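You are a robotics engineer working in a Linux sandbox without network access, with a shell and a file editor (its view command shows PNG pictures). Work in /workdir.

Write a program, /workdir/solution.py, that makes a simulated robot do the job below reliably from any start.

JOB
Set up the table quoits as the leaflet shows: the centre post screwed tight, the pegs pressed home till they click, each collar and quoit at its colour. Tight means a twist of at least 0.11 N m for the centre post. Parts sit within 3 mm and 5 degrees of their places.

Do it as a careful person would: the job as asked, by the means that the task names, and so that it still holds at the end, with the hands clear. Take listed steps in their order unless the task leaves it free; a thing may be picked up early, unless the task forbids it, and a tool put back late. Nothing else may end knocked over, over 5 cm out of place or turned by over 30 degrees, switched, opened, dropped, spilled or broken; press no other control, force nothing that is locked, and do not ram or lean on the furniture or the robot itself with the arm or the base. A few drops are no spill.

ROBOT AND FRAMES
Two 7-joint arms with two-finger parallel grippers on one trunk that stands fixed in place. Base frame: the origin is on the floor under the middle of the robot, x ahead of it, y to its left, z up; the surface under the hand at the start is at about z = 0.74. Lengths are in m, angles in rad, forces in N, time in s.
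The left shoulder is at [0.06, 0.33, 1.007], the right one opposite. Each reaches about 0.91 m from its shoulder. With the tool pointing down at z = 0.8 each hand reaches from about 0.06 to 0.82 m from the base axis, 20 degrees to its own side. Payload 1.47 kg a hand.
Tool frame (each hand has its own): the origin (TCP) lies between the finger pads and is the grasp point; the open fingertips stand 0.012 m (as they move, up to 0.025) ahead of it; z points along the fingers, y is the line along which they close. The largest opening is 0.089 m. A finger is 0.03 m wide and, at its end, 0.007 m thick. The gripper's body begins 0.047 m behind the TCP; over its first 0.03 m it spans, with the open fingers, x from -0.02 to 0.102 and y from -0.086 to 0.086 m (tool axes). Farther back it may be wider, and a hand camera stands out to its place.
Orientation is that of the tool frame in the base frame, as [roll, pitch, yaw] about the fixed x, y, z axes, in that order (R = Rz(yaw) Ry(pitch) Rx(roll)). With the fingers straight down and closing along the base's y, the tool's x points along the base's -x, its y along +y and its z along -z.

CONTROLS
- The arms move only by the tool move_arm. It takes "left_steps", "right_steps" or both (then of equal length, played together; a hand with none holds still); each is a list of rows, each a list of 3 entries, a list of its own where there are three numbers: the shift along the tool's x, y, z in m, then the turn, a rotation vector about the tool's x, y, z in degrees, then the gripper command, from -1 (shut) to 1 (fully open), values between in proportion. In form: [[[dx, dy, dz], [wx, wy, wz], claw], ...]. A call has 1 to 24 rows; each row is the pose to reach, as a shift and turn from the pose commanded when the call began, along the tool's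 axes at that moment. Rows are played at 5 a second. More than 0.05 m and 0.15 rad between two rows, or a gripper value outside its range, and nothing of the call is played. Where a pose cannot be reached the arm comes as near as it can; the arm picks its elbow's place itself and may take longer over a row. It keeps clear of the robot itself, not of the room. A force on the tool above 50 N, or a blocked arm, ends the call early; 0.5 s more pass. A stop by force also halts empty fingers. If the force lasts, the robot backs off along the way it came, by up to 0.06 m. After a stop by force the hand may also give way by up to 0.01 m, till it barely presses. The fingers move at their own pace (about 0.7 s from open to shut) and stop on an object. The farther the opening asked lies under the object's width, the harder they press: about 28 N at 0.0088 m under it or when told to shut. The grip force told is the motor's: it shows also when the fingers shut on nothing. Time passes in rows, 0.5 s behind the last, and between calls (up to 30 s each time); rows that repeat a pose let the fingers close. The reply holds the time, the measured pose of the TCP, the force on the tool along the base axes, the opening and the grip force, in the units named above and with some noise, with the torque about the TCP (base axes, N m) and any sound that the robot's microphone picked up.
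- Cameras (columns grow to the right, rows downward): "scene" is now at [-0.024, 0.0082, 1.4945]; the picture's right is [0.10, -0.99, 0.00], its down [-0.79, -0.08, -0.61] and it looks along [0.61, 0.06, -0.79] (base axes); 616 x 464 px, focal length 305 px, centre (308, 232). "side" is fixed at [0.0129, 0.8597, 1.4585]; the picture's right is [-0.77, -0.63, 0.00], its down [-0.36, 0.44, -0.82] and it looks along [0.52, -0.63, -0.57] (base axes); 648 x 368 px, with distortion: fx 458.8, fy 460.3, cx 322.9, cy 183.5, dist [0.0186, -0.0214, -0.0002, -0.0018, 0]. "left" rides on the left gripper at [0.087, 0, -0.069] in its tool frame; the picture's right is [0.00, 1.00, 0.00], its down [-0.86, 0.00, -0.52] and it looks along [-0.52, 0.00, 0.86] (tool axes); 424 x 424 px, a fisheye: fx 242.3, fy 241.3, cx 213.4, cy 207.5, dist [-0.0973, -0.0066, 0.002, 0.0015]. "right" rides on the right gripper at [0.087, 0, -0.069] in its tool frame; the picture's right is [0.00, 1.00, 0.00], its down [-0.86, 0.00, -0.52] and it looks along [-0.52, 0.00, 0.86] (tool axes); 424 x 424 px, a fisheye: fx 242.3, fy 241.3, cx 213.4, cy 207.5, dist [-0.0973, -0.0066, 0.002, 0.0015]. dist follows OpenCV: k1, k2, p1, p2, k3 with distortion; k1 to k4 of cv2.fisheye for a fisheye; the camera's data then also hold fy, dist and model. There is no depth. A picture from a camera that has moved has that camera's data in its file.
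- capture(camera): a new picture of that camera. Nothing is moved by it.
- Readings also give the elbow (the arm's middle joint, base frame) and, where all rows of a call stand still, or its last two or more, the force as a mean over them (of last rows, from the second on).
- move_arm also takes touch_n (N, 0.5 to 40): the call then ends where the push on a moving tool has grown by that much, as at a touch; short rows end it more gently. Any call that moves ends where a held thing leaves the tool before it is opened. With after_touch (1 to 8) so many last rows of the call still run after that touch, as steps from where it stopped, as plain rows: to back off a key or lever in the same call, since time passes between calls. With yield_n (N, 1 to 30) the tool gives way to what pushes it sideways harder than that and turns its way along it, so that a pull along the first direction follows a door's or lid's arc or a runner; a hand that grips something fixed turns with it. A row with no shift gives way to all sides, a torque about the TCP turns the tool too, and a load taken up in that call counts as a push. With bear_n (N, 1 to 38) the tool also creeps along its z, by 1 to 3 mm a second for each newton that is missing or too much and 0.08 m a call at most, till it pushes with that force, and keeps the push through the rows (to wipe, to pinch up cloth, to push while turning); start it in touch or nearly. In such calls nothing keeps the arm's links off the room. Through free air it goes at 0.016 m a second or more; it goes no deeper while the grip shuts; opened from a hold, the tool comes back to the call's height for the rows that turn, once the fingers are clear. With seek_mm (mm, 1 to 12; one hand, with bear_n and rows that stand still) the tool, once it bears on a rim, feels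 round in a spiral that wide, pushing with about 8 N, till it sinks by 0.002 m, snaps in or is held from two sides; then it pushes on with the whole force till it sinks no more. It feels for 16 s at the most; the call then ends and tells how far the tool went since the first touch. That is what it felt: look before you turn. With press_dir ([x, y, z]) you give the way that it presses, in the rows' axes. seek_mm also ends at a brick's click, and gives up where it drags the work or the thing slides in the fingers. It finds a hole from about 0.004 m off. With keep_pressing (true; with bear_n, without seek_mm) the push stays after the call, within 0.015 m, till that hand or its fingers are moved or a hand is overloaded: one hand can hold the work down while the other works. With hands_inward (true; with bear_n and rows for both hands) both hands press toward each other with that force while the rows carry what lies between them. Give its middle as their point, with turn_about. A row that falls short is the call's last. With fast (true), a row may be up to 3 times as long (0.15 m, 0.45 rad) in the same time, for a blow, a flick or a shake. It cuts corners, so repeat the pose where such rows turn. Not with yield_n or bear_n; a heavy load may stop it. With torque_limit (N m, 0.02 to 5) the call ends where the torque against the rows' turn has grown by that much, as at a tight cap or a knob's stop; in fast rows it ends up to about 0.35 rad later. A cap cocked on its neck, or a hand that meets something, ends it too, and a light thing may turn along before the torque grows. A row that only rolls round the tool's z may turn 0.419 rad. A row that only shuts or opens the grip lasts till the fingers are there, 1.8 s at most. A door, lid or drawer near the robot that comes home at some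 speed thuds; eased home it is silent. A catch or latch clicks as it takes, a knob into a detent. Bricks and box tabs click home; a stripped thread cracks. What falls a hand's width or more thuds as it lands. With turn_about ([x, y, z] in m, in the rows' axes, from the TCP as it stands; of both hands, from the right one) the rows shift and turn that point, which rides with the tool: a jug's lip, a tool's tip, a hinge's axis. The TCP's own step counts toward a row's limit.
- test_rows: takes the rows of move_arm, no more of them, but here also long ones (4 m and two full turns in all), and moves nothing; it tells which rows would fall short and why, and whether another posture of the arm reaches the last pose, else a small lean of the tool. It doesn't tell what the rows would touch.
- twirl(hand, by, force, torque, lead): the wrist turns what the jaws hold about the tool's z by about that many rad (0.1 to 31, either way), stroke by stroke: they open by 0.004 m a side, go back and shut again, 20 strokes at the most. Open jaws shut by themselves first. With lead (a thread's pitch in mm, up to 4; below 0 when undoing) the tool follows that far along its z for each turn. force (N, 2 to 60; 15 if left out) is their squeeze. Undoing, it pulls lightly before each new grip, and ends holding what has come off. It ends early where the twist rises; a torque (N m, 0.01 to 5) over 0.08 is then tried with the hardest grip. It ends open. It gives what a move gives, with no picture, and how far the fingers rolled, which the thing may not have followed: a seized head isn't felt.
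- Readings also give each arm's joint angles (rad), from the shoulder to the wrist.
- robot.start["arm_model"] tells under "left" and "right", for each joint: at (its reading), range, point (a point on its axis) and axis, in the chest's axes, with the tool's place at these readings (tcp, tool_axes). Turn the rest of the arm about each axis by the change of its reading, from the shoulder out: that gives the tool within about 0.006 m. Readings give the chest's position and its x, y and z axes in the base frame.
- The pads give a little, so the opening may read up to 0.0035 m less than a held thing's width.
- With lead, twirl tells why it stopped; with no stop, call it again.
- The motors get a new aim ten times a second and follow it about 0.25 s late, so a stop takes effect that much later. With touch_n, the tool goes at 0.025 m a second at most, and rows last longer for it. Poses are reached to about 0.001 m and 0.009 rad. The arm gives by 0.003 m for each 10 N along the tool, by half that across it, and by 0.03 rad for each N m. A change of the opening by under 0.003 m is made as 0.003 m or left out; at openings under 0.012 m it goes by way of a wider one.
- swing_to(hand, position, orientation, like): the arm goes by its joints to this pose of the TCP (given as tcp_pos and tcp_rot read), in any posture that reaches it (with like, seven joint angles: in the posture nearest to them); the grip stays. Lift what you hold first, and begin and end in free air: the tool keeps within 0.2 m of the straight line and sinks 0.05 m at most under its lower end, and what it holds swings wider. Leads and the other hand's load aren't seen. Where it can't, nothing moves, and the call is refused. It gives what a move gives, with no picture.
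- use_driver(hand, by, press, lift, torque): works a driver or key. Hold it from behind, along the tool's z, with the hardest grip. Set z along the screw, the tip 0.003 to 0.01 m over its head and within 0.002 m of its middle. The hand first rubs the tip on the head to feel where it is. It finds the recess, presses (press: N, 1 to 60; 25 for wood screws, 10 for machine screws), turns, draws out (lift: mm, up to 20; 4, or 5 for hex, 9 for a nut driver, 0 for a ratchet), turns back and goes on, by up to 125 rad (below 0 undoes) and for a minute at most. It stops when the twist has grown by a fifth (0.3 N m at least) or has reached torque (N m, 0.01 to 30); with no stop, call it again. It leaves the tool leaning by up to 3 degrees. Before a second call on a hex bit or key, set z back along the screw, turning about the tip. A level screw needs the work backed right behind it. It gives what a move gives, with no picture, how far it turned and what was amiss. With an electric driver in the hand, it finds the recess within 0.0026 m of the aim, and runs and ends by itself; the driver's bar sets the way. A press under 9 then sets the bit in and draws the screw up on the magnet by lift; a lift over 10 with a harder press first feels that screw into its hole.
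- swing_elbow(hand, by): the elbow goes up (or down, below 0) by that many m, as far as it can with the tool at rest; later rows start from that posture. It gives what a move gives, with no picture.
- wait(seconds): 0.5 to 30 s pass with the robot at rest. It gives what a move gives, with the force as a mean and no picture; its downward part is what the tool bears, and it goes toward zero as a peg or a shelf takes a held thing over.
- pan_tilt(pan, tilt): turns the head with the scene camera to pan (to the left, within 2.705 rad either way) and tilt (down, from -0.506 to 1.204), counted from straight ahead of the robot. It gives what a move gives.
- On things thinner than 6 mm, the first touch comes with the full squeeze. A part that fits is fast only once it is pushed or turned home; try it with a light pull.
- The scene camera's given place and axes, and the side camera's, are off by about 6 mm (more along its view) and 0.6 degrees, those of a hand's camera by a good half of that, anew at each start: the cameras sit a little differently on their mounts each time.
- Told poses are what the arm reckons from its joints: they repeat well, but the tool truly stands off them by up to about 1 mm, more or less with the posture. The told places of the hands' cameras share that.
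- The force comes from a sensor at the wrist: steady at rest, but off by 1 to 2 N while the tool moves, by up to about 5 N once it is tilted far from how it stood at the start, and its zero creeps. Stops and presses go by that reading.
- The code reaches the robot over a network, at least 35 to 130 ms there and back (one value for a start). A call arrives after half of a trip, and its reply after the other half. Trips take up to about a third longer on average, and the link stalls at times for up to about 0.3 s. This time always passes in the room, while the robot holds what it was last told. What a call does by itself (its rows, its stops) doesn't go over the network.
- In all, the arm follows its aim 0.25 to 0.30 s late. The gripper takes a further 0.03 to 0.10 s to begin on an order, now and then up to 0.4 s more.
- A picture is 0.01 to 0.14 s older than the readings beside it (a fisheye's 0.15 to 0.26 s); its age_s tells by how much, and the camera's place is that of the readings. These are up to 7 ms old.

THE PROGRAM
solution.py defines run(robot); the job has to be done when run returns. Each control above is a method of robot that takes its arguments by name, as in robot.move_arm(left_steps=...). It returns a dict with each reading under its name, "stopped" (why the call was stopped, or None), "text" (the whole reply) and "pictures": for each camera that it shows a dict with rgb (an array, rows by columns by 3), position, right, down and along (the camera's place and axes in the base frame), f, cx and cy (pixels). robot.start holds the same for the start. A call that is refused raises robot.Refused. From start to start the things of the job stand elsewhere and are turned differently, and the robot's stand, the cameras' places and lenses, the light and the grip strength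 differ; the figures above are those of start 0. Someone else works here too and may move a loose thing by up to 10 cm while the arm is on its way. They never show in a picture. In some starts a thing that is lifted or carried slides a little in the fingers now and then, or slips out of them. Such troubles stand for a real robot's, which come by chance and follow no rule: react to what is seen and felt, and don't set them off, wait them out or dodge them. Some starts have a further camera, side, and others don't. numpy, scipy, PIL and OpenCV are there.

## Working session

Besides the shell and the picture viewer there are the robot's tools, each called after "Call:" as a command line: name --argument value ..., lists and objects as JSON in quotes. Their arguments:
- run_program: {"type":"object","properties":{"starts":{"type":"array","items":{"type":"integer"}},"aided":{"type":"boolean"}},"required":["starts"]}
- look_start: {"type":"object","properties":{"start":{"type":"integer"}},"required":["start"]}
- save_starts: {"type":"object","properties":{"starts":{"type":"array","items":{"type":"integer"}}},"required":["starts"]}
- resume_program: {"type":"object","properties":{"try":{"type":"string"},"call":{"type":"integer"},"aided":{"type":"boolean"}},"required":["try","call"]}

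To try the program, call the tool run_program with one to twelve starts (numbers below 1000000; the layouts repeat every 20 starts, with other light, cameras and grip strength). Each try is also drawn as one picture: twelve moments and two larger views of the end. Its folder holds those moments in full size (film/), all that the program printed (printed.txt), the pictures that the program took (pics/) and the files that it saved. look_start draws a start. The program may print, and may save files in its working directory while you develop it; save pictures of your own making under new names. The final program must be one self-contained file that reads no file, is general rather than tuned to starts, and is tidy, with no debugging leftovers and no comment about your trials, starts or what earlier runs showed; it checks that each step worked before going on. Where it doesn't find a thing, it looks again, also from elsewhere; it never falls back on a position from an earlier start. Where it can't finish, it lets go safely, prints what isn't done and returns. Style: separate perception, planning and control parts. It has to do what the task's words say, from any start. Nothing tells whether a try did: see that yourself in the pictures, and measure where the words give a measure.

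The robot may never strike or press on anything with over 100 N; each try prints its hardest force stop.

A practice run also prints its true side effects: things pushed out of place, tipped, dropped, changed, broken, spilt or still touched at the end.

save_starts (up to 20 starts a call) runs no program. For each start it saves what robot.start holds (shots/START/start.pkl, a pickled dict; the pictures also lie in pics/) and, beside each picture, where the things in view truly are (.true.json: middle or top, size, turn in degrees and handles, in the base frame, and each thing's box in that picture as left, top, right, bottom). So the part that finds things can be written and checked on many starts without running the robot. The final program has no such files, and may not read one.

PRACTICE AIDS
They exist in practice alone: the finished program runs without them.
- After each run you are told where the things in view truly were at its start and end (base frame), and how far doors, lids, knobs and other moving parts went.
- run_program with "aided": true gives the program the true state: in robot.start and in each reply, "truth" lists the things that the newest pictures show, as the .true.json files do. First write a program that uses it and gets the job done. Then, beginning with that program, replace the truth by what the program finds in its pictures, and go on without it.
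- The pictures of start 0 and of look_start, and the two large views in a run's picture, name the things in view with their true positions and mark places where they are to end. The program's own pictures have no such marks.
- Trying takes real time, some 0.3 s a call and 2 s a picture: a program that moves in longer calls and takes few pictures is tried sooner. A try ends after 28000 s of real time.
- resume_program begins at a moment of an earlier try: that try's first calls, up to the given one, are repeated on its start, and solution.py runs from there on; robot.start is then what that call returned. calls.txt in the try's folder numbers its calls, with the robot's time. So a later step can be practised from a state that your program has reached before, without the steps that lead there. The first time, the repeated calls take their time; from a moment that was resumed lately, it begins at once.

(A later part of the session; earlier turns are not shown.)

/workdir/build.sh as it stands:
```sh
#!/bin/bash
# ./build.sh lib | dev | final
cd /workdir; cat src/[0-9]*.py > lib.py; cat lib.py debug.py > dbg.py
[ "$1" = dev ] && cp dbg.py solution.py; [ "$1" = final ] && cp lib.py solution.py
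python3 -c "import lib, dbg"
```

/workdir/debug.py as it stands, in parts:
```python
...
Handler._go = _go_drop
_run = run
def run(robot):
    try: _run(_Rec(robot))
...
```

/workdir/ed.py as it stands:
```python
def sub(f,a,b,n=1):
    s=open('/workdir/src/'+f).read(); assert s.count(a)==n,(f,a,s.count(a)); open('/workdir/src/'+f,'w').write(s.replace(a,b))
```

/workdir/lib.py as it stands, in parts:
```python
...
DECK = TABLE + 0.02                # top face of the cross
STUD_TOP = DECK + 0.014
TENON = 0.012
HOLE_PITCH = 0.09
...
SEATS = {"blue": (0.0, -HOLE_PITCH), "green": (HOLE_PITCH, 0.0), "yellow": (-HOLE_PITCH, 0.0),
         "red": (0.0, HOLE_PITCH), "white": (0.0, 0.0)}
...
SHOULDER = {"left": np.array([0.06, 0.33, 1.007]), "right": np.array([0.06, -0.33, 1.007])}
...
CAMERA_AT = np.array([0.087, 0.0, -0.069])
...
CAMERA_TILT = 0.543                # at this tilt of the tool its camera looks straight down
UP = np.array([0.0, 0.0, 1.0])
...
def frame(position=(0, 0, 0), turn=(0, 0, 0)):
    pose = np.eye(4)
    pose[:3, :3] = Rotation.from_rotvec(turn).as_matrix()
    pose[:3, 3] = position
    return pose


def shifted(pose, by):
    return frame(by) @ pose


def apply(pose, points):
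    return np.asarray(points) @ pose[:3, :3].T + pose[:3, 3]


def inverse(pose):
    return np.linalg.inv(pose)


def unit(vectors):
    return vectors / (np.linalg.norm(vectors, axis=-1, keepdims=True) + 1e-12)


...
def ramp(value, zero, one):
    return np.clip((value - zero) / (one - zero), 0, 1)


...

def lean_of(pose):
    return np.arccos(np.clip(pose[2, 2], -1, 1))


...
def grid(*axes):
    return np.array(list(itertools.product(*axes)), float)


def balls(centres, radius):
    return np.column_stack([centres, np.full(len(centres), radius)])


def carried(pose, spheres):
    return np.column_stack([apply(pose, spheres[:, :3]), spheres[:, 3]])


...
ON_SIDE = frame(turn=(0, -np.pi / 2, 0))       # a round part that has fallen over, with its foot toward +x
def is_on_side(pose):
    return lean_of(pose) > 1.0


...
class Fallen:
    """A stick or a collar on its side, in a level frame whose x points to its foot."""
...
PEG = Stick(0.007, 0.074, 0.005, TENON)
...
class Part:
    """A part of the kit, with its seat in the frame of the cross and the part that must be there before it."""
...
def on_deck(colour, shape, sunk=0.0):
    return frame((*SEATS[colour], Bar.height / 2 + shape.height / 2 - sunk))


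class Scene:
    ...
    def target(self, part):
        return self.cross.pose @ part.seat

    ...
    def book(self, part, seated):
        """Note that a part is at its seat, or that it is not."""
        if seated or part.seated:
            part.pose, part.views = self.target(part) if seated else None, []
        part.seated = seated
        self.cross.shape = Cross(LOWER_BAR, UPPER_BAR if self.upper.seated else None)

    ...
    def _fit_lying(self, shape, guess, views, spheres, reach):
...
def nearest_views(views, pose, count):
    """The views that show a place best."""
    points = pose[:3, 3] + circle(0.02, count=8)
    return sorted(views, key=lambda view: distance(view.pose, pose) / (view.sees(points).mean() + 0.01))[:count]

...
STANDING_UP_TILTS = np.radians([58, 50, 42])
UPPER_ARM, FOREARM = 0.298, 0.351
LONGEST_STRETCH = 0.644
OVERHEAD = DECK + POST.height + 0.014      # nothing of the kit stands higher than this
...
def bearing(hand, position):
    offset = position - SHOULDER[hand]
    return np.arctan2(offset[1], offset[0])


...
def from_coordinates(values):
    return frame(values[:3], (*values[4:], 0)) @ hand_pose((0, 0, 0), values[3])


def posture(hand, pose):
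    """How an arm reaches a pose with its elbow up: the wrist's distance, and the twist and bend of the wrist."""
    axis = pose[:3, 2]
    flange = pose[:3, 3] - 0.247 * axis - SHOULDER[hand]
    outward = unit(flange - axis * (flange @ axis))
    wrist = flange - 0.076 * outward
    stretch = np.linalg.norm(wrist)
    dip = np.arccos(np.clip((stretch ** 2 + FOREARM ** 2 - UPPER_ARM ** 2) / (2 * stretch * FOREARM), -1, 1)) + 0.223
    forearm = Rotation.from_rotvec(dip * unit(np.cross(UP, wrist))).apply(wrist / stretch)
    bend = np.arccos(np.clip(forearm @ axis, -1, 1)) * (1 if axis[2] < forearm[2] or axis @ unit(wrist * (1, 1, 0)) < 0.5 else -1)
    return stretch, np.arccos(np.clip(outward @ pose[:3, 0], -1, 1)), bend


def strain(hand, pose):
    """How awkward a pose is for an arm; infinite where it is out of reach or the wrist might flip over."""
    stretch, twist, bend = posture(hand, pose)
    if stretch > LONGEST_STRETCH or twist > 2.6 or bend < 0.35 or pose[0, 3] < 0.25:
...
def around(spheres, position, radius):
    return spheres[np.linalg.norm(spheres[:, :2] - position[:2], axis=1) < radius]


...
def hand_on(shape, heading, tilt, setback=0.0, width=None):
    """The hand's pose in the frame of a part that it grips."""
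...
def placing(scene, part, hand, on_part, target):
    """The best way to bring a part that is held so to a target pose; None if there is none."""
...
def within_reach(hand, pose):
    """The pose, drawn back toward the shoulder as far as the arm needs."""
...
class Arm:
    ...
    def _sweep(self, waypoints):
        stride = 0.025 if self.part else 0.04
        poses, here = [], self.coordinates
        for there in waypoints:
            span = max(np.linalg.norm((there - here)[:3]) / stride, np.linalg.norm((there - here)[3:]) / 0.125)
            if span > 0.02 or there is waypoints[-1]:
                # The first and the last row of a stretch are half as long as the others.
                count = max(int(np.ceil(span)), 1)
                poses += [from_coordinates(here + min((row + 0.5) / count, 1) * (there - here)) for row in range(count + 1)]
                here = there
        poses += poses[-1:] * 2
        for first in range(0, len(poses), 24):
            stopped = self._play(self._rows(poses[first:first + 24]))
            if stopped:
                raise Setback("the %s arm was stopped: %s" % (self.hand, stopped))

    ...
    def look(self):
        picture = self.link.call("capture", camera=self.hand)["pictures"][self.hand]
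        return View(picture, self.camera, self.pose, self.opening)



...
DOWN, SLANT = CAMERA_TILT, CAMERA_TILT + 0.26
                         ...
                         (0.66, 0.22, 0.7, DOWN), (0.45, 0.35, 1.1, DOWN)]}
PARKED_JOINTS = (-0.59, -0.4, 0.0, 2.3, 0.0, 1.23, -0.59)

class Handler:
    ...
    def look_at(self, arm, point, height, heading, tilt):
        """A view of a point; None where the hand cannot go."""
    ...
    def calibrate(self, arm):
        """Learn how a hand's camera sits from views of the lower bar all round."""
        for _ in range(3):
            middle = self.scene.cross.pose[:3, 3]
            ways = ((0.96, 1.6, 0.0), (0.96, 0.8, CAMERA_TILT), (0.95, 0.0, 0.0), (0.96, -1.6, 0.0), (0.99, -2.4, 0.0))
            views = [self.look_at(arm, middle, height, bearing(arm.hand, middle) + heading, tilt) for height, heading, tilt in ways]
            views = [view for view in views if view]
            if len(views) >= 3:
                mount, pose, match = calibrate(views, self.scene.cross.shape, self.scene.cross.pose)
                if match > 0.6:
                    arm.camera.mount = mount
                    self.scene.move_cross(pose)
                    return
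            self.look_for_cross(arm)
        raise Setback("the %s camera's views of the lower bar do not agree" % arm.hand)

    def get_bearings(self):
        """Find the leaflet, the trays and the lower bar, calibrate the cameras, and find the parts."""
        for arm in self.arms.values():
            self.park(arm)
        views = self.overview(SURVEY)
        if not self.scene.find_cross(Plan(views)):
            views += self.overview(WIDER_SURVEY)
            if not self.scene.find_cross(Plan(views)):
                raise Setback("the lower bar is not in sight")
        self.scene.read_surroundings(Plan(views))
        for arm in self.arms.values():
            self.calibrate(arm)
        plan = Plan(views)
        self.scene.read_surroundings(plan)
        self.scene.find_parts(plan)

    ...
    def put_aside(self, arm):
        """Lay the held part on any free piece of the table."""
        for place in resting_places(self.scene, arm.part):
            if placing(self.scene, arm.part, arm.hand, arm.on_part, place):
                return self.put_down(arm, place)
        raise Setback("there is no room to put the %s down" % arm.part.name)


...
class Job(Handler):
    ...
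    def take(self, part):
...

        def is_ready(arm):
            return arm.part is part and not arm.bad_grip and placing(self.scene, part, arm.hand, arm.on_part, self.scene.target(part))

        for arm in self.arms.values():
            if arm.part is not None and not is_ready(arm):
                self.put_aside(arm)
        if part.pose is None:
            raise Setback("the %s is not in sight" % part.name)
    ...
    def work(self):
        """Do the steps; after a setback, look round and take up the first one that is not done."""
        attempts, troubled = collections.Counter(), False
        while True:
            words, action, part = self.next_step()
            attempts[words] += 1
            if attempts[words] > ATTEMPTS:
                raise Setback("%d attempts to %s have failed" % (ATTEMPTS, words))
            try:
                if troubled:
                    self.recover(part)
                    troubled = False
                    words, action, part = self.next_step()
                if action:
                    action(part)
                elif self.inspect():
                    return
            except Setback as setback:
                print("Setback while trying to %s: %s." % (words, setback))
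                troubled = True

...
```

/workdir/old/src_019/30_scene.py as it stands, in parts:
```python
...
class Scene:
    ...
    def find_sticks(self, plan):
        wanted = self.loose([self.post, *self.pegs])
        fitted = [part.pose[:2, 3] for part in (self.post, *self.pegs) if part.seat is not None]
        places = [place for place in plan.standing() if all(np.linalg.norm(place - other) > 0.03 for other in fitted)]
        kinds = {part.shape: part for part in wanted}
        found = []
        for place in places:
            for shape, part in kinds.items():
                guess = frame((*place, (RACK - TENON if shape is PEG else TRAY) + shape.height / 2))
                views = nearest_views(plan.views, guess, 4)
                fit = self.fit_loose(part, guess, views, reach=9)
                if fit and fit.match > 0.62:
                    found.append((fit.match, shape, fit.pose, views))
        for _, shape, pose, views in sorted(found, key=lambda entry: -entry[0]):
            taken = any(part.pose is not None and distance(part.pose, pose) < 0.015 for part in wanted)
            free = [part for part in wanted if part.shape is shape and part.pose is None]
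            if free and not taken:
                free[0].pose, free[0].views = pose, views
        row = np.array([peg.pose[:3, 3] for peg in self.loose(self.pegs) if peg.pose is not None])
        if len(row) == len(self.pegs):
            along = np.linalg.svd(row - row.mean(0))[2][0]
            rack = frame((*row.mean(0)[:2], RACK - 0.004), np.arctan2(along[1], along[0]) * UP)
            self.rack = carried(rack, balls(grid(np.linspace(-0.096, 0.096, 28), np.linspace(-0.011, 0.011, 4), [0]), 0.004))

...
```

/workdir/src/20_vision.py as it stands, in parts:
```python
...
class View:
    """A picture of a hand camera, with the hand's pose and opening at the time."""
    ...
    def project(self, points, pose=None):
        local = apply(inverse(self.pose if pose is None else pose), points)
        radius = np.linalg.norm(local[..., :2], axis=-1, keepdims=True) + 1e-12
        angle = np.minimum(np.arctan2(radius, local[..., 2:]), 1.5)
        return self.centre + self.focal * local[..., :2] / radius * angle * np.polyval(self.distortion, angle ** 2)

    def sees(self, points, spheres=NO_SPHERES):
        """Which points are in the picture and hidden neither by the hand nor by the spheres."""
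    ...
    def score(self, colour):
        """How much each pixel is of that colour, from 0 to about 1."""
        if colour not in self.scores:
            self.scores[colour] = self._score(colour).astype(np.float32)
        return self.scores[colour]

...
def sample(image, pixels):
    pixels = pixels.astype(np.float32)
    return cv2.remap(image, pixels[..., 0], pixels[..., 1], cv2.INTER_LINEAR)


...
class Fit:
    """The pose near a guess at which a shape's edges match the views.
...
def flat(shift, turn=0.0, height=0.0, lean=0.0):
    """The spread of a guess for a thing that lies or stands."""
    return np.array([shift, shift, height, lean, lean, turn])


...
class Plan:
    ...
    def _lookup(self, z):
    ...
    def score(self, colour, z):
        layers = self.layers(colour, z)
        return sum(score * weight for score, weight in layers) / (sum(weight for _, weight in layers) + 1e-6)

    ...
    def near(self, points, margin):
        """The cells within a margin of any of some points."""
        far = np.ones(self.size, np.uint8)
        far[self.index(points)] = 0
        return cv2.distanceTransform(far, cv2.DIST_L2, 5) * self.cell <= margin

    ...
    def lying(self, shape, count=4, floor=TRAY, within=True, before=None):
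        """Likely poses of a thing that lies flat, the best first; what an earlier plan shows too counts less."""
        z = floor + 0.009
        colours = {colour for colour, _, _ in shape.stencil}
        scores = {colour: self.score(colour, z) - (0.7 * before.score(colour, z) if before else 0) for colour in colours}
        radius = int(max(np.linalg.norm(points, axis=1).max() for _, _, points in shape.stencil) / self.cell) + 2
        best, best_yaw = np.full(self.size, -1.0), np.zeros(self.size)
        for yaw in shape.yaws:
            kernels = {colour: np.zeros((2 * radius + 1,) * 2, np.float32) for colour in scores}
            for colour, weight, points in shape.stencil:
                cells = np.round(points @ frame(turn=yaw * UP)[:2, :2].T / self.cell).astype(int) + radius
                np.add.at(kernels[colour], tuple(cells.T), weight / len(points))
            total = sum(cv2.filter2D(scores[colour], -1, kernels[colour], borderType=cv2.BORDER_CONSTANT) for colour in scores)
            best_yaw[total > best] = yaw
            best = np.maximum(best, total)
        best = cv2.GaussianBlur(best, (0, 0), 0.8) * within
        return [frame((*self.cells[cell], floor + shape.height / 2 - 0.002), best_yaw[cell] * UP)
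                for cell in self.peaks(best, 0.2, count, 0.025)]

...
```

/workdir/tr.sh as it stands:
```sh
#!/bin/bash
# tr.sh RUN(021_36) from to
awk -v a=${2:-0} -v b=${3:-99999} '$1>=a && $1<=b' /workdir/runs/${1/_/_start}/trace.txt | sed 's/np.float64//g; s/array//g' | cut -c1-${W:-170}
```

View /workdir/runs/025_start63/film.png

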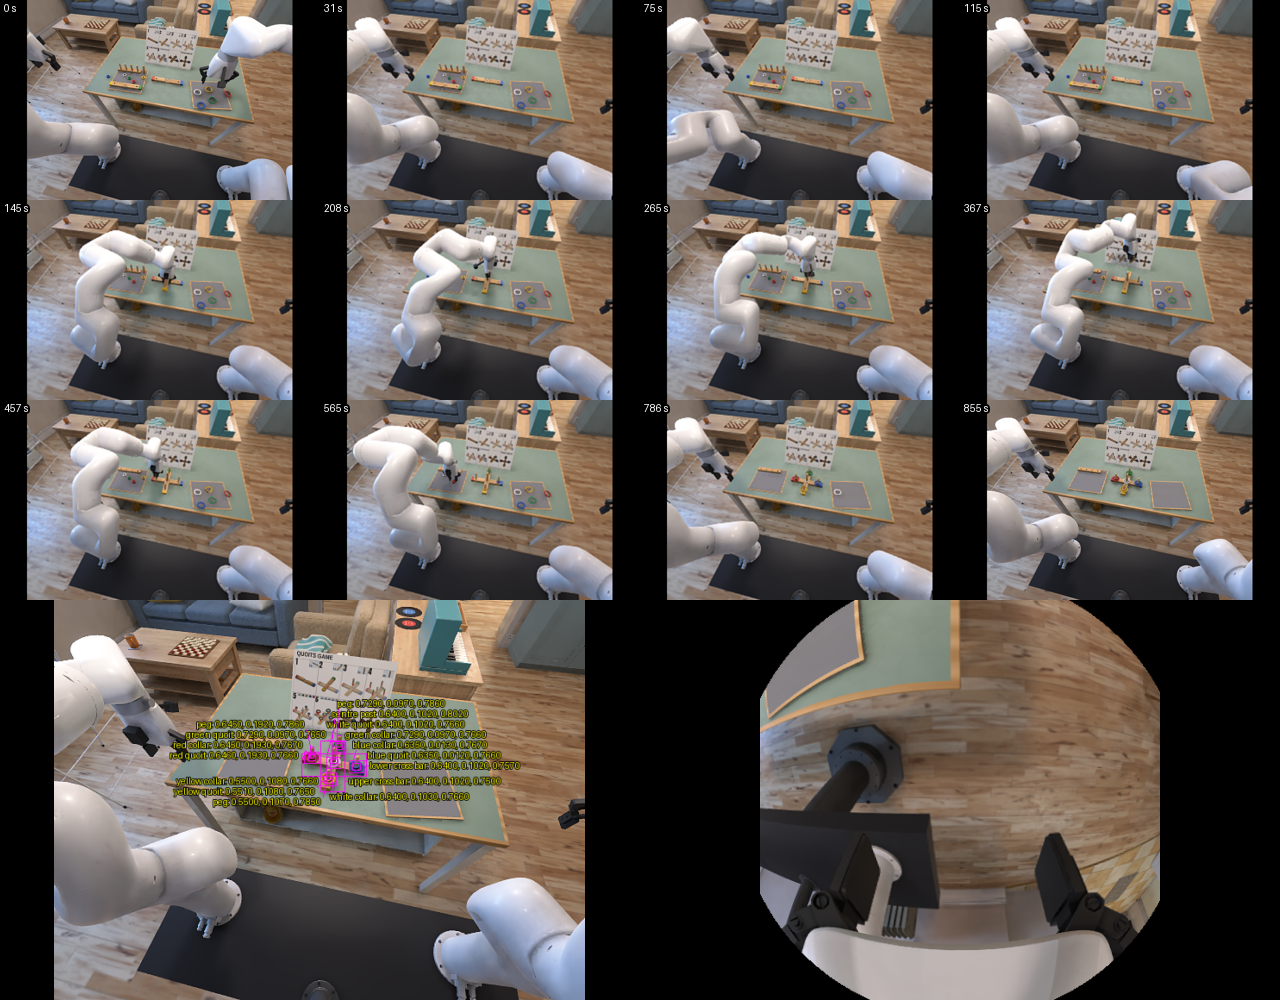

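```bash
cd /workdir && ls runs/025_start63 runs/025_start63/film start0 start0/pics shots | head -80; grep -n "cross True" runs/025_start63/trace.txt | cut -c1-120 | head -12; W=150 ./tr.sh 025_63 88 140
```

```text
runs/025_start63:
calls.txt
film
film.png
log.pkl
pics
printed.txt
solution.py
trace.txt

runs/025_start63/film:
00_0s.png
01_31s.png
02_75s.png
03_115s.png
04_145s.png
05_208s.png
06_265s.png
07_367s.png
08_457s.png
09_565s.png
10_786s.png
11_855s.png

shots:
0
1
10
11
12
13
14
15
16
17
18
19
2
3
4
5
6
7
8
9

start0:
pics

start0/pics:
000_left.json
000_left.png
000_right.json
000_right.png
000_scene.json
000_scene.png
000_side.json
000_side.png
3:21 t48   cross True [0.6533 0.1026 0.75  ] y-0.3 l0.0 m0.65/212 | err [-1.7  2.6 -0. ] y-90.0 T0
40:59 t138   cross True [0.6539 0.0998 0.75  ] y-0.2 l0.0 m0.93/191 | err [-1.1 -0.2 -0. ] y-90.0 T0
43:62 t141   cross True [0.6539 0.0999 0.75  ] y-0.1 l0.0 m0.97/209 | err [-1.1 -0.1 -0. ] y-90.0 T0
46:69 t151   cross True [0.6543 0.1003 0.75  ] y-0.2 l0.0 m0.81/411 | err [-0.7  0.3 -0. ] y-90.0 T0
60:81 t169   cross True [0.6544 0.1007 0.75  ] y-0.2 l0.0 m0.95/363 | err [-0.6  0.7 -0. ] y-90.0 T0
62:83 t171   cross True [0.6543 0.1003 0.75  ] y-0.2 l0.0 m0.90/350 | err [-0.7  0.3 -0. ] y-90.0 T0
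65:89 t178   cross True [0.6548 0.1004 0.75  ] y-0.2 l0.0 m0.99/357 | err [-1.2  0.4 -0. ] y-90.0 T0
68:91 t184   cross True [0.6554 0.1006 0.75  ] y-0.3 l0.0 m0.85/376 | err [-0.6  0.6 -0. ] y-90.0 T0
136:170 t326   cross True [0.655  0.1011 0.75  ] y-0.2 l0.0 m0.88/332 | err [-1.   0.1 -0. ] y-90.0 T0
138:175 t332   cross True [0.6545 0.1012 0.75  ] y-0.2 l0.0 m0.97/286 | err [-1.5  0.2 -0. ] y-90.0 T0
150:188 t348   cross True [0.6539 0.1018 0.75  ] y-1.0 l0.0 m0.96/330 | err [-1.1 -0.2 -0. ] y-91.0 T0
164:200 t367   cross True [0.6534 0.1023 0.75  ] y-1.0 l0.0 m0.99/206 | err [-1.6  0.3 -0. ] y-91.0 T0
89 t178   cross True [0.6548 0.1004 0.75  ] y-0.2 l0.0 m0.99/357 | err [-1.2  0.4 -0. ] y-90.0 T0
89 t178   seated centre post True 1 [-0.2 -0.5  3.2] l0.4 m0.94/146 | err [-1.4 -0.1 -0.8] y-103.0 T0
89 t178 SCREW_POST centre post
91 t184   cross True [0.6554 0.1006 0.75  ] y-0.3 l0.0 m0.85/376 | err [-0.6  0.6 -0. ] y-90.0 T0
93 t188      . l {'touch_n': 4} [0.6552, 0.1003, 0.8283] F [0.2, -0.3, 0.5] Tz -0.01 w 0.0395 
94 t189      . l  [0.6553, 0.1003, 0.8284] F [0.3, -0.2, 0.6] Tz -0.01 w 0.018 
95 t190      . l  [0.6552, 0.1004, 0.8283] F [-0.7, -0.6, 7.0] Tz -0.01 w 0.018 
96 t191      . l  [0.6551, 0.1004, 0.8283] F [-1.2, 0.2, 10.6] Tz -0.02 w 0.018 
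97 t197      . l {'torque_limit': 0.08} [0.6552, 0.1001, 0.8274] F [1.2, -1.2, 8.1] Tz 0.01 w 0.018 
98 t198      . l  [0.6556, 0.1, 0.8275] F [-0.3, 0.1, 2.7] Tz -0.02 w 0.018 
99 t200      . l  [0.6555, 0.1004, 0.8288] F [-0.1, -0.2, 0.2] Tz -0.01 w 0.018 
100 t202      . l  [0.6556, 0.1003, 0.8278] F [0.0, 0.1, -0.1] Tz -0.01 w 0.0335 
103 t208      . l  [0.6552, 0.1002, 0.8281] F [-0.2, -0.3, 0.6] Tz -0.02 w 0.0175 
104 t209      . l  [0.655, 0.1002, 0.8282] F [-1.7, 0.2, 7.7] Tz -0.01 w 0.0175 
105 t210      . l  [0.655, 0.1002, 0.8282] F [-0.8, 0.2, 9.0] Tz -0.02 w 0.0175 
106 t216      . l {'torque_limit': 0.08} [0.6544, 0.1001, 0.8272] F [1.2, -0.8, 7.3] Tz -0.01 w 0.0175 
107 t217      . l  [0.6549, 0.1, 0.8271] F [-0.3, 0.5, 3.1] Tz -0.02 w 0.0175 
108 t219      . l  [0.6549, 0.1001, 0.828] F [0.1, 0.2, 0.5] Tz -0.02 w 0.0175 
109 t220      . l  [0.6549, 0.0999, 0.8288] F [0.4, -0.2, 0.4] Tz -0.01 w 0.0335 
112 t227      . l  [0.655, 0.1004, 0.829] F [0.4, -0.1, 0.4] Tz -0.01 w 0.018 
113 t228      . l  [0.6548, 0.1004, 0.8289] F [-2.2, 0.1, 8.2] Tz 0.0 w 0.018 
114 t233      . l {'torque_limit': 0.08} [0.6546, 0.1001, 0.8281] F [-1.7, -0.4, 6.4] Tz 0.0 w 0.018 
115 t234      . l  [0.6543, 0.1008, 0.8282] F [0.5, -1.1, 0.0] Tz -0.02 w 0.018 
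116 t235      . l  [0.6543, 0.1009, 0.8282] F [0.4, -0.2, 0.2] Tz -0.01 w 0.0335 
119 t241      . l  [0.6555, 0.1007, 0.8284] F [-0.3, 0.1, 0.1] Tz 0.0 w 0.018 
120 t242      . l  [0.6552, 0.1005, 0.8282] F [-2.9, 0.3, 7.8] Tz 0.0 w 0.018 
121 t243      . l  [0.6549, 0.1005, 0.8282] F [-1.5, 0.6, 8.4] Tz -0.02 w 0.018 
122 t249      . l {'torque_limit': 0.08} [0.6548, 0.101, 0.8274] F [0.4, 0.3, 7.1] Tz 0.0 w 0.018 
123 t250      . l  [0.6546, 0.101, 0.8274] F [1.6, 0.7, 1.9] Tz -0.01 w 0.018 
124 t251      . l  [0.6539, 0.1008, 0.8256] F [0.2, 0.1, 0.1] Tz -0.01 w 0.0335 
127 t256      . l  [0.6551, 0.1003, 0.8272] F [-0.1, -0.8, 0.2] Tz -0.02 w 0.018 
128 t258      . l  [0.6549, 0.1007, 0.8272] F [0.7, -0.4, 6.0] Tz -0.02 w 0.018 
129 t259      . l  [0.655, 0.1007, 0.8271] F [-1.6, 0.5, 10.2] Tz -0.01 w 0.018 
130 t265      . l {'torque_limit': 0.08} [0.6551, 0.1015, 0.8262] F [-0.2, 1.5, 10.0] Tz 0.0 w 0.018 
131 t266      . l  [0.6549, 0.1016, 0.8262] F [1.4, 0.5, 2.5] Tz -0.02 w 0.018 
132 t268      . l  [0.6553, 0.1013, 0.8276] F [0.4, 0.1, 0.3] Tz -0.01 w 0.018 
133 t270      . l  [0.6551, 0.1012, 0.8274] F [0.3, 0.0, 0.1] Tz -0.01 w 0.0335 
135 t274 TIGHTEN
136 t277      . l {'touch_n': 3} [0.6552, 0.1005, 0.7974] F [0.0, -0.1, 0.7] Tz -0.02 w 0.0335 ['stopped in row 10 (left hand): the force on the tool 
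137 t278      . l  [0.6554, 0.1003, 0.7973] F [-1.3, 0.6, 7.7] Tz -0.01 w 0.0335 
138 t279      . l  [0.6555, 0.1002, 0.7971] F [0.0, -0.2, 14.4] Tz -0.02 w 0.0335 
139 t281      . l  [0.6559, 0.1, 0.7969] F [-1.9, 0.5, 22.3] Tz -0.01 w 0.0335 
140 t282      . l  [0.6561, 0.0999, 0.7968] F [-1.1, 0.3, 26.4] Tz -0.01 w 0.0335 
```

```bash
cd /workdir && for r in 63 62; do grep -E "cross True|FETCH|PRESS" runs/025_start$r/trace.txt | sed 's/  */ /g' | awk '/cross/{printf "%s(%s %s) ", $1,$5,$6} /FETCH|PRESS/{printf "\n%s %s %s %s: ",$3,$4,$5,$6}' | head -24 | cut -c1-150; echo; done
```

```text
21([0.6533 0.1026) 
FETCH upper bar : 59([0.6539 0.0998) 62([0.6539 0.0999) 69([0.6543 0.1003) 
FETCH centre post : 81([0.6544 0.1007) 83([0.6543 0.1003) 89([0.6548 0.1004) 91([0.6554 0.1006) 
FETCH peg for blue: 170([0.655 0.1011) 175([0.6545 0.1012) 
PRESS   : 188([0.6539 0.1018) 
FETCH peg for green: 200([0.6534 0.1023) 203([0.6531 0.1013) 
PRESS   : 216([0.6515 0.1021) 
FETCH peg for yellow: 229([0.6518 0.1013) 233([0.6516 0.101) 
PRESS   : 247([0.6503 0.1011) 
FETCH peg for red: 259([0.6502 0.1009) 261([0.65 0.101) 
PRESS   : 272([0.6493 0.1011) 
FETCH blue collar : 285([0.6498 0.1011) 291([0.6498 0.1012) 
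FETCH green collar : 304([0.6492 0.1017) 309([0.6491 0.1019) 
FETCH yellow collar : 321([0.6492 0.1009) 329([0.6489 0.1013) 
FETCH red collar : 341([0.6487 0.1013) 350([0.639 0.1021) 
FETCH white collar : 363([0.6391 0.1022) 367([0.6389 0.1023) 
FETCH blue quoit : 379([0.6392 0.1022) 387([0.6389 0.1023) 
FETCH green quoit : 400([0.6385 0.1025) 406([0.6387 0.1025) 
FETCH yellow quoit : 419([0.6413 0.1021) 430([0.641 0.1022) 
FETCH red quoit : 445([0.6395 0.1024) 454([0.6395 0.1021) 
FETCH white quoit : 469([0.6389 0.1017) 478([0.639 0.1019) 490([0.6392 0.1022) 

21([0.659 0.1478) 
FETCH upper bar : 59([0.6557 0.1496) 64([0.6555 0.1495) 68([0.6556 0.1497) 
FETCH centre post : 80([0.6558 0.1501) 83([0.6556 0.1504) 87([0.6563 0.1509) 89([0.6563 0.1507) 
FETCH peg for blue: 169([0.6569 0.151) 172([0.6563 0.1515) 
PRESS   : 185([0.6562 0.1514) 
FETCH peg for green: 197([0.6571 0.1507) 202([0.6565 0.151) 
PRESS   : 217([0.654 0.158) 
FETCH peg for yellow: 230([0.6545 0.1589) 235([0.6544 0.1592) 
PRESS   : 248([0.6535 0.1594) 
FETCH peg for red: 260([0.6539 0.1585) 265([0.6537 0.1589) 
PRESS   : 277([0.6534 0.1589) 
FETCH blue collar : 290([0.6524 0.1593) 297([0.6524 0.159) 
FETCH green collar : 310([0.6527 0.1585) 317([0.6532 0.1585) 
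FETCH yellow collar : 329([0.6533 0.1597) 337([0.6536 0.1597) 
FETCH red collar : 349([0.6541 0.159) 354([0.6544 0.1589) 
FETCH white collar : 367([0.6536 0.159) 373([0.6537 0.1589) 
FETCH blue quoit : 385([0.6528 0.1591) 391([0.6529 0.1591) 
FETCH green quoit : 404([0.6538 0.159) 410([0.6538 0.159) 
FETCH yellow quoit : 424([0.6545 0.1588) 430([0.6543 0.1587) 
FETCH red quoit : 446([0.6539 0.1587) 454([0.6539 0.1589) 
FETCH white quoit : 468([0.6536 0.1588) 476([0.6541 0.1585) 489([0.6535 0.1587) 
```

```bash
cd /workdir && W=330 ./tr.sh 025_63 338 350; W=200 ./tr.sh 025_62 200 217
```

```text
338 t569   INHAND red collar [-2.  -0.6  0.1 -0.3] F [-0.1, 0.4, -0.2]
339 t569   held red collar 0.79 | [-0.4 -0.3  3.2] l2.7 m0.71/56 true [-2.  -0.6  0.1 -0.3] at [ 0.59  0.36  0.79 -0.   -0.   -0.  ]
341 t574   held red collar 0.70 | [-0.6 -0.   3.2] l3.1 m0.71/56 true [-2.  -0.6  0.1 -0.3] at [ 0.65  0.19  0.88 -0.17 -0.   -0.  ]
341 t574   cross True [0.6487 0.1013 0.75  ] y0.2 l0.0 m0.79/296 | err [-1.3 -0.7 -0. ] y-90.0 T0
345 t581      . l {'touch_n': 4} [0.6505, 0.1911, 0.8465] F [0.3, 0.5, 0.8] Tz -0.03 w 0.0267 ['stopped in row 11 (left hand): the force on the tool changed by as much as was asked; the commanded pose now l']
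346 t602      . l {'bear_n': 8, 'seek_mm': 4} [0.6491, 0.1894, 0.7852] F [-0.4, -3.4, 8.1] Tz 0.03 w 0.0267 ['the left tool went since the first touch: [-0.001, -0.0022, -0.0006]']
347 t603      . l  [0.6493, 0.1919, 0.7851] F [0.1, -1.2, 0.5] Tz -0.01 w 0.0267 
348 t604      . l  [0.6493, 0.1921, 0.7849] F [-0.3, 0.2, 0.1] Tz -0.03 w 0.0393 
350 t606   cross True [0.639  0.1021 0.75  ] y-3.6 l0.0 m0.67/278 | err [-1.   0.1 -0. ] y-93.0 T0
350 t606   seated red collar True 1 [-0.5  0.7  0. ] l0.0 m0.73/55 | err [-0.9 -0.3 -0.5] y13.0 T0
350 t606   transfer white collar ('left', ([0.64 , 0.46 , 0.773, 0.175, 0.   , 0.   ]), 0.041, (0.0)) dt 0.7
350 t606 FETCH white collar
350 t606   transfer white collar ('left', ([0.64 , 0.46 , 0.773, 0.175, 0.   , 0.   ]), 0.041, (0.0)) dt 0.7
202 t372   held peg for green 0.52 | [ 0.1 -0.  -1. ] l0.4 m0.52/17 true [-1.9 -0.1  1.2 -0.1] at [ 0.75  0.15  0.83 -0.17 -0.02 -0.14]
202 t372   cross True [0.6565 0.151  0.75  ] y0.3 l0.0 m0.99/170 | err [ 0.5 -1.  -0. ] y-90.0 T0
204 t375      . l {'touch_n': 4} [0.7464, 0.1514, 0.8181] F [0.6, 0.3, 0.6] Tz 0.0 w 0.0141 ['stopped in row 5 (left hand): the force on the tool changed by as much as was asked; the commanded pose no
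205 t392   SLIDE peg for green [-2.4 -0.2  2.3  3.2] F [-5.2, -0.8, 10.5]
205 t392      . l {'bear_n': 8, 'seek_mm': 4} [0.7459, 0.1537, 0.8139] F [-5.2, -0.8, 10.5] Tz 0.03 w 0.0141 ['the left tool went since the first touch: [-0.0005, 0.0026, -0.0043]']
205 t392 PRESS
206 t394      . l  [0.7457, 0.1537, 0.8139] F [-2.1, -0.6, 12.2] Tz 0.01 w 0.0141 
207 t395      . l  [0.7455, 0.1537, 0.8139] F [-1.5, -0.3, 15.2] Tz 0.01 w 0.0141 
208 t396      . l  [0.7453, 0.1538, 0.8136] F [-1.6, -0.5, 17.5] Tz 0.01 w 0.0141 
209 t397      . l  [0.7452, 0.1538, 0.8132] F [-1.5, -0.3, 20.2] Tz 0.0 w 0.0141 
210 t398   SLIDE peg for green [-2.2  0.3  0.2 -0.7] F [-0.4, -0.2, 17.4]
210 t398      . l  [0.7435, 0.1541, 0.8078] F [-0.4, -0.2, 17.4] Tz 0.01 w 0.0141 ['heard: snap']
211 t400      . l  [0.7436, 0.1541, 0.8078] F [2.2, -1.1, 8.1] Tz 0.0 w 0.0141 
212 t401      . l  [0.7439, 0.1541, 0.8078] F [0.9, -1.0, 4.3] Tz 0.02 w 0.0141 
213 t402      . l  [0.744, 0.154, 0.8078] F [1.0, -1.6, 2.7] Tz 0.02 w 0.0141 
214 t403      . l  [0.7449, 0.1547, 0.8077] F [-0.4, 0.5, -1.1] Tz -0.03 w 0.0141 
215 t404      . l  [0.7452, 0.1535, 0.809] F [0.2, 0.5, 0.4] Tz 0.0 w 0.0255 
217 t406   cross True [0.654 0.158 0.75 ] y-2.3 l0.0 m0.88/265 | err [ 1. -1. -0.] y-92.0 T0
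217 t406   seated peg for green True 1 [-0.4  0.1 -0.1] l0.6 m1.00/93 | err [ 0.6 -0.5 -0.1] y-147.0 T1
217 t406   transfer peg for yellow ('left', ([0.689, 0.502, 0.811, 0.698, 0.   , 0.002]), 0.026, (0.01)) dt 0.1
217 t406 FETCH peg for yellow
217 t406   transfer peg for yellow ('left', ([0.689, 0.502, 0.811, 0.698, 0.   , 0.002]), 0.026, (0.01)) dt 0.1
```

```bash
cd /workdir && awk 'length>120{print FILENAME":"FNR": "$0}' src/*.py | cut -c1-190; python3 - <<'E'
import ast,re,collections
s=open('/workdir/lib.py').read(); t=ast.parse(s)
names=set()
for n in ast.walk(t):
    if isinstance(n,(ast.FunctionDef,ast.ClassDef)): names.add(n.name)
    if isinstance(n,ast.Name) and isinstance(n.ctx,ast.Store): names.add(n.id)
    if isinstance(n,ast.Attribute) and isinstance(n.ctx,ast.Store): names.add(n.attr)
print([n for n in names if len(re.findall(r'\b'+n+r'\b',s))<2])
E
python3 -m pyflakes lib.py 2>&1 | head
```

```text
src/10_shapes.py:166:                         (upright.colour, -0.2, grid(ends, [0])), ("light", 1.0, back), ("light", -1.0, grid(along, 1.2 * flanks))]
src/20_vision.py:139:             profile[colours == colour] = sample(self.view.score("white edge" if colour == "white" else colour), lines[colours == colour])
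src/20_vision.py:205:     scores = [sample(view.score("grey" if colour == "white" else colour), view.project(points)[None])[0, view.sees(points, spheres)]
src/20_vision.py:268:         self.field &= np.any([np.linalg.norm(self.cells - shoulder[:2], axis=-1) < 0.88 for shoulder in SHOULDER.values()], axis=0)
src/20_vision.py:289:         return [(sample(view.score(colour), pixels), weight) for view, (pixels, weight) in zip(self.views, self._lookup(z))]
src/20_vision.py:320:         scores = {colour: self.score(colour, z) - (0.7 * before.score(colour, z) if before else 0) for colour in colours}
src/20_vision.py:328:             total = sum(cv2.filter2D(scores[colour], -1, kernels[colour], borderType=cv2.BORDER_CONSTANT) for colour in scores)
src/30_scene.py:33:         self.pegs = [Part("peg for " + colour, PEG, on_deck(colour, PEG, TENON), self.post) for colour in list(SEATS)[:4]]
src/30_scene.py:140:             self.book(part, bool(np.hypot(*off[:2]) < aside + slack and abs(off[2]) < above + slack and lean_of(fit.pose) < 0.14))
src/30_scene.py:173:             fits = [self._fit_lying(Fallen(part.shape), guess @ inverse(ON_SIDE) @ frame(turn=yaw * UP), views, spheres, reach)
src/30_scene.py:225:                 earlier = Fit(shape, fit.pose @ inverse(ON_SIDE), nearest_views(before.views, guess, 3), flat(0.002, 0.02), reach=3)
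src/30_scene.py:256:         row = np.array([peg.pose[:3, 3] for peg in self.loose(self.pegs) if peg.pose is not None and not is_on_side(peg.pose)])
src/30_scene.py:260:             self.rack = carried(rack, balls(grid(np.linspace(-0.096, 0.096, 28), np.linspace(-0.011, 0.011, 4), [0]), 0.004))
src/40_plan.py:44:     bend = np.arccos(np.clip(forearm @ axis, -1, 1)) * (1 if axis[2] < forearm[2] or axis @ unit(wrist * (1, 1, 0)) < 0.5 else -1)
src/40_plan.py:53:     return 1.5 * ramp(stretch, 0.61, LONGEST_STRETCH) ** 2 + 0.05 * twist ** 2 + ramp(twist, 2.0, 2.6) + ramp(bend, 0.65, 0.35)
src/40_plan.py:142:         options = [(hand_on(shape, heading, tilt, setback), 20 * setback) for heading in (0, np.pi) for setback in (0.041, 0.05, 0.06)]
src/40_plan.py:274:             gap = np.linalg.norm(points[::3, None, :2] - around(spheres, pose[:3, 3], 0.25)[:, :2], axis=2).min(initial=0.04)
src/40_plan.py:297:     pose = within_reach(hand, shifted(turned, point + along * (height - point[2]) / along[2] - turned[:3, :3] @ CAMERA_AT))
src/50_control.py:103:                 poses += [from_coordinates(here + min((row + 0.5) / count, 1) * (there - here)) for row in range(count + 1)]
src/50_control.py:139:         count = int(np.clip(max(np.linalg.norm((there - here)[:3]) / 0.004, abs(there - here)[3:].max() / 0.05), 1, 21)) + 1
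src/55_skills.py:71:             views = [self.look_at(arm, middle, height, bearing(arm.hand, middle) + heading, tilt) for height, heading, tilt in ways]
src/60_job.py:44:             return arm.part is part and not arm.bad_grip and placing(self.scene, part, arm.hand, arm.on_part, self.scene.target(part))
src/60_job.py:199:             steps += [(peg.seated, "put in the %s", self.insert_peg, peg), (peg.fast, "press home the %s", self.press_home, peg)]
['run', 'STUD_TOP']
python3.13: No module named pyflakes
```

```bash
cd /workdir && python3 - <<'E'
from ed import sub
sub('00_head.py','STUD_TOP = DECK + 0.014\n','')
sub('10_shapes.py','''                        (upright.colour, -0.2, grid(ends, [0])), ("light", 1.0, back), ("light", -1.0, grid(along, 1.2 * flanks))]''','''                        (upright.colour, -0.2, grid(ends, [0])),
                        ("light", 1.0, back), ("light", -1.0, grid(along, 1.2 * flanks))]''')
sub('20_vision.py','''            profile[colours == colour] = sample(self.view.score("white edge" if colour == "white" else colour), lines[colours == colour])
''','''            score = self.view.score("white edge" if colour == "white" else colour)
            profile[colours == colour] = sample(score, lines[colours == colour])
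''')
sub('20_vision.py','''    scores = [sample(view.score("grey" if colour == "white" else colour), view.project(points)[None])[0, view.sees(points, spheres)]
              for view in views]
''','''    colour = "grey" if colour == "white" else colour
    scores = [sample(view.score(colour), view.project(points)[None])[0, view.sees(points, spheres)] for view in views]
''')
sub('20_vision.py','''        self.field &= np.any([np.linalg.norm(self.cells - shoulder[:2], axis=-1) < 0.88 for shoulder in SHOULDER.values()], axis=0)
''','''        self.field &= np.any([np.linalg.norm(self.cells - at[:2], axis=-1) < 0.88 for at in SHOULDER.values()], axis=0)
''')
sub('20_vision.py','''        return [(sample(view.score(colour), pixels), weight) for view, (pixels, weight) in zip(self.views, self._lookup(z))]
''','''        return [(sample(view.score(colour), pixels), weight)
                for view, (pixels, weight) in zip(self.views, self._lookup(z))]
''')
sub('20_vision.py','''        colours = {colour for colour, _, _ in shape.stencil}
        scores = {colour: self.score(colour, z) - (0.7 * before.score(colour, z) if before else 0) for colour in colours}
''','''        scores = {colour: self.score(colour, z) - (0.7 * before.score(colour, z) if before else 0)
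                  for colour in {colour for colour, _, _ in shape.stencil}}
''')
sub('20_vision.py','''            total = sum(cv2.filter2D(scores[colour], -1, kernels[colour], borderType=cv2.BORDER_CONSTANT) for colour in scores)
''','''            total = sum(cv2.filter2D(scores[colour], -1, kernels[colour], borderType=cv2.BORDER_CONSTANT)
                        for colour in scores)
''')
sub('30_scene.py','''        self.pegs = [Part("peg for " + colour, PEG, on_deck(colour, PEG, TENON), self.post) for colour in list(SEATS)[:4]]
''','''        self.pegs = [Part("peg for " + colour, PEG, on_deck(colour, PEG, TENON), self.post)
                     for colour in SEATS if colour != "white"]
''')
sub('30_scene.py','''            self.book(part, bool(np.hypot(*off[:2]) < aside + slack and abs(off[2]) < above + slack and lean_of(fit.pose) < 0.14))
''','''            in_place = np.hypot(*off[:2]) < aside + slack and abs(off[2]) < above + slack
            self.book(part, bool(in_place and lean_of(fit.pose) < 0.14))
''')
sub('30_scene.py','''            fits = [self._fit_lying(Fallen(part.shape), guess @ inverse(ON_SIDE) @ frame(turn=yaw * UP), views, spheres, reach)
''','''            level = guess @ inverse(ON_SIDE)
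            fits = [self._fit_lying(Fallen(part.shape), level @ frame(turn=yaw * UP), views, spheres, reach)
''')
sub('30_scene.py','''                earlier = Fit(shape, fit.pose @ inverse(ON_SIDE), nearest_views(before.views, guess, 3), flat(0.002, 0.02), reach=3)
''','''                earlier = Fit(shape, fit.pose @ inverse(ON_SIDE), nearest_views(before.views, guess, 3),
                              flat(0.002, 0.02), reach=3)
''')
sub('30_scene.py',' if peg.pose is not None and not is_on_side(peg.pose)])',' if peg.pose is not None])')
sub('30_scene.py','''            self.rack = carried(rack, balls(grid(np.linspace(-0.096, 0.096, 28), np.linspace(-0.011, 0.011, 4), [0]), 0.004))
''','''            top = grid(np.linspace(-0.096, 0.096, 28), np.linspace(-0.011, 0.011, 4), [0])
            self.rack = carried(rack, balls(top, 0.004))
''')
sub('40_plan.py','''UPPER_ARM, FOREARM = 0.298, 0.351
''','''UPPER_ARM, FOREARM, HAND_LENGTH = 0.298, 0.351, 0.247
WRIST_OFFSET = 0.076                       # between the wrist's bend and the hand's axis
FOREARM_CRANK = 0.223                      # between the forearm's axis and the line from the elbow to the wrist
''')
sub('40_plan.py','''    """How an arm reaches a pose with its elbow up: the wrist's distance, and the twist and bend of the wrist."""
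    axis = pose[:3, 2]
    flange = pose[:3, 3] - 0.247 * axis - SHOULDER[hand]
    outward = unit(flange - axis * (flange @ axis))
    wrist = flange - 0.076 * outward
    stretch = np.linalg.norm(wrist)
    dip = np.arccos(np.clip((stretch ** 2 + FOREARM ** 2 - UPPER_ARM ** 2) / (2 * stretch * FOREARM), -1, 1)) + 0.223
    forearm = Rotation.from_rotvec(dip * unit(np.cross(UP, wrist))).apply(wrist / stretch)
    bend = np.arccos(np.clip(forearm @ axis, -1, 1)) * (1 if axis[2] < forearm[2] or axis @ unit(wrist * (1, 1, 0)) < 0.5 else -1)
    return stretch, np.arccos(np.clip(outward @ pose[:3, 0], -1, 1)), bend
''','''    """How an arm reaches a pose with its elbow up: the wrist's distance, and the twist and bend of the wrist.

    The bend is below zero where the hand points outward and higher than the forearm does.
    """
    axis = pose[:3, 2]
    flange = pose[:3, 3] - HAND_LENGTH * axis - SHOULDER[hand]
    outward = unit(flange - axis * (flange @ axis))
    wrist = flange - WRIST_OFFSET * outward
    stretch = np.linalg.norm(wrist)
    dip = angle_of((stretch ** 2 + FOREARM ** 2 - UPPER_ARM ** 2) / (2 * stretch * FOREARM)) + FOREARM_CRANK
    forearm = Rotation.from_rotvec(dip * unit(np.cross(UP, wrist))).apply(wrist / stretch)
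    upward = axis[2] >= forearm[2] and axis @ unit(wrist * (1, 1, 0)) >= 0.5
    bend = angle_of(forearm @ axis)
    return stretch, angle_of(outward @ pose[:3, 0]), -bend if upward else bend
''')
sub('00_head.py','''def lean_of(pose):
    return np.arccos(np.clip(pose[2, 2], -1, 1))
''','''def angle_of(cosine):
    return np.arccos(np.clip(cosine, -1, 1))


def lean_of(pose):
    return angle_of(pose[2, 2])
''')
sub('40_plan.py','''    return 1.5 * ramp(stretch, 0.61, LONGEST_STRETCH) ** 2 + 0.05 * twist ** 2 + ramp(twist, 2.0, 2.6) + ramp(bend, 0.65, 0.35)
''','''    of_wrist = 0.05 * twist ** 2 + ramp(twist, 2.0, 2.6) + ramp(bend, 0.65, 0.35)
    return 1.5 * ramp(stretch, 0.61, LONGEST_STRETCH) ** 2 + of_wrist
''')
sub('40_plan.py','''        options = [(hand_on(shape, heading, tilt, setback), 20 * setback) for heading in (0, np.pi) for setback in (0.041, 0.05, 0.06)]
''','''        options = [(hand_on(shape, heading, tilt, setback), 20 * setback)
                   for heading in (0, np.pi) for setback in (0.041, 0.05, 0.06)]
''')
sub('40_plan.py','''            gap = np.linalg.norm(points[::3, None, :2] - around(spheres, pose[:3, 3], 0.25)[:, :2], axis=2).min(initial=0.04)
''','''            near = around(spheres, pose[:3, 3], 0.25)
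            gap = np.linalg.norm(points[::3, None, :2] - near[:, :2], axis=2).min(initial=0.04)
''')
sub('40_plan.py','''    pose = within_reach(hand, shifted(turned, point + along * (height - point[2]) / along[2] - turned[:3, :3] @ CAMERA_AT))
''','''    eye = point + along * (height - point[2]) / along[2]
    pose = within_reach(hand, shifted(turned, eye - turned[:3, :3] @ CAMERA_AT))
''')
sub('50_control.py','''            span = max(np.linalg.norm((there - here)[:3]) / stride, np.linalg.norm((there - here)[3:]) / 0.125)
            if span > 0.02 or there is waypoints[-1]:
                # The first and the last row of a stretch are half as long as the others.
                count = max(int(np.ceil(span)), 1)
                poses += [from_coordinates(here + min((row + 0.5) / count, 1) * (there - here)) for row in range(count + 1)]
''','''            rows = max(np.linalg.norm((there - here)[:3]) / stride, np.linalg.norm((there - here)[3:]) / 0.125)
            if rows > 0.02 or there is waypoints[-1]:
                # The first and the last row of a stretch are half as long as the others.
                count = max(int(np.ceil(rows)), 1)
                shares = np.minimum((np.arange(count + 1) + 0.5) / count, 1)
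                poses += [from_coordinates(here + share * (there - here)) for share in shares]
''')
sub('50_control.py','''        count = int(np.clip(max(np.linalg.norm((there - here)[:3]) / 0.004, abs(there - here)[3:].max() / 0.05), 1, 21)) + 1
''','''        rows = max(np.linalg.norm((there - here)[:3]) / 0.004, abs(there - here)[3:].max() / 0.05)
        count = int(np.clip(rows, 1, 21)) + 1
''')
sub('50_control.py','''        return View(picture, self.camera, self.pose, self.opening)

''','''        return View(picture, self.camera, self.pose, self.opening)
''')
sub('55_skills.py','''            ways = ((0.96, 1.6, 0.0), (0.96, 0.8, CAMERA_TILT), (0.95, 0.0, 0.0), (0.96, -1.6, 0.0), (0.99, -2.4, 0.0))
            views = [self.look_at(arm, middle, height, bearing(arm.hand, middle) + heading, tilt) for height, heading, tilt in ways]
''','''            views = [self.look_at(arm, middle, height, bearing(arm.hand, middle) + heading, tilt)
                     for height, heading, tilt in CALIBRATION]
''')
sub('55_skills.py','''PARKED_JOINTS =''','''# How a camera looks at the lower bar, as (height, heading from the shoulder's line, tilt).
CALIBRATION = [(0.96, 1.6, 0.0), (0.96, 0.8, DOWN), (0.95, 0.0, 0.0), (0.96, -1.6, 0.0), (0.99, -2.4, 0.0)]
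PARKED_JOINTS =''')
sub('60_job.py','''        def is_ready(arm):
            return arm.part is part and not arm.bad_grip and placing(self.scene, part, arm.hand, arm.on_part, self.scene.target(part))

        for arm in self.arms.values():
            if arm.part is not None and not is_ready(arm):
                self.put_aside(arm)
''','''        for arm in self.arms.values():
            ready = arm.part is part and placing(self.scene, part, arm.hand, arm.on_part, self.scene.target(part))
            if arm.part is not None and (arm.bad_grip or not ready):
                self.put_aside(arm)
''')
sub('60_job.py','''            steps += [(peg.seated, "put in the %s", self.insert_peg, peg), (peg.fast, "press home the %s", self.press_home, peg)]
''','''            steps += [(peg.seated, "put in the %s", self.insert_peg, peg),
                      (peg.fast, "press home the %s", self.press_home, peg)]
''')
sub('60_job.py','''    except Setback as setback:
        print("Stopped: %s." % setback)
''','''    except Exception as reason:
        print("Stopped: %s." % reason)
''')
s=open('debug.py').read()
s=s.replace("_run = run\n","""for _n in ('get_bearings', 'work'):
    def _g(self, _f=getattr(Job, _n)):
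        try: return _f(self)
        except Setback: raise
        except Exception: print(_tb.format_exc()[-600:]); raise
    setattr(Job, _n, _g)
_run = run
""")
open('debug.py','w').write(s)
E
./build.sh dev; awk 'length>120{print FILENAME":"FNR": "$0}' src/*.py; grep -n -B3 -A1 "^# -----" lib.py | grep -c . ; python3 - <<'E'
import re
s=open('/workdir/lib.py').read()
print([ (s[:m.start()].count('\n'),len(m[1])) for m in re.finditer(r'(\n+)# -{20,}\n# [A-Z]',s)])
E
timeout 500 python3 ev.py 02[12] 2>&1 | cut -c1-200
```

```text
63
[(12, 2), (143, 3), (147, 1), (322, 3), (678, 3), (970, 2), (1312, 2), (1528, 3), (1760, 3)]
021_36 True leaf [ 0.7869 -0.1739] 0.29 trays 0.142 10 13.1s ['white quoit [ 2.3 -1.4  0.5] l0/0']
021_37 True leaf [ 0.7828 -0.1683] 0.3 trays 0.143 10 12.2s []
021_38 True leaf [ 0.8051 -0.2893] 0.18 trays 0.140 10 13.1s ['upper bar [ 1.4  2.2 -0. ] l0/0']
021_39 True leaf [ 0.8264 -0.1811] 0.28 trays 0.141 10 13.5s []
021_42 True leaf [ 0.818  -0.0657] 0.4 trays 0.142 10 13.3s []
021_43 True leaf [ 0.8372 -0.1101] 0.35 trays 0.142 10 13.3s []
022_44 True leaf [ 0.7631 -0.1652] 0.3 trays 0.141 10 13.6s []
022_45 True leaf [ 0.822  -0.1245] 0.34 trays 0.141 10 13.6s []
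022_46 True leaf [ 0.8023 -0.0988] 0.36 trays 0.142 10 13.9s ['yellow collar [ 0.1 -0.5  3.9] l3/0', 'red collar [ 0.3 -1.2  3.7] l1/0']
022_47 True leaf [ 0.8157 -0.0985] 0.36 trays 0.138 10 14.2s ['upper bar [-0.6  0.1  1.9] l12/0', 'centre post [0.8 2.9 0.3] l0/0']
```

```bash
cd /workdir && sed -i '1i\\' src/40_plan.py src/50_control.py && ./build.sh dev && python3 - <<'E'
import re
s=open('/workdir/lib.py').read()
print([ (s[:m.start()].count('\n'),len(m[1])) for m in re.finditer(r'(\n+)# -{20,}\n# [A-Z]',s)])
E
```

```text
[(12, 2), (143, 3), (147, 1), (322, 3), (678, 3), (970, 3), (1313, 3), (1530, 3), (1762, 3)]
```

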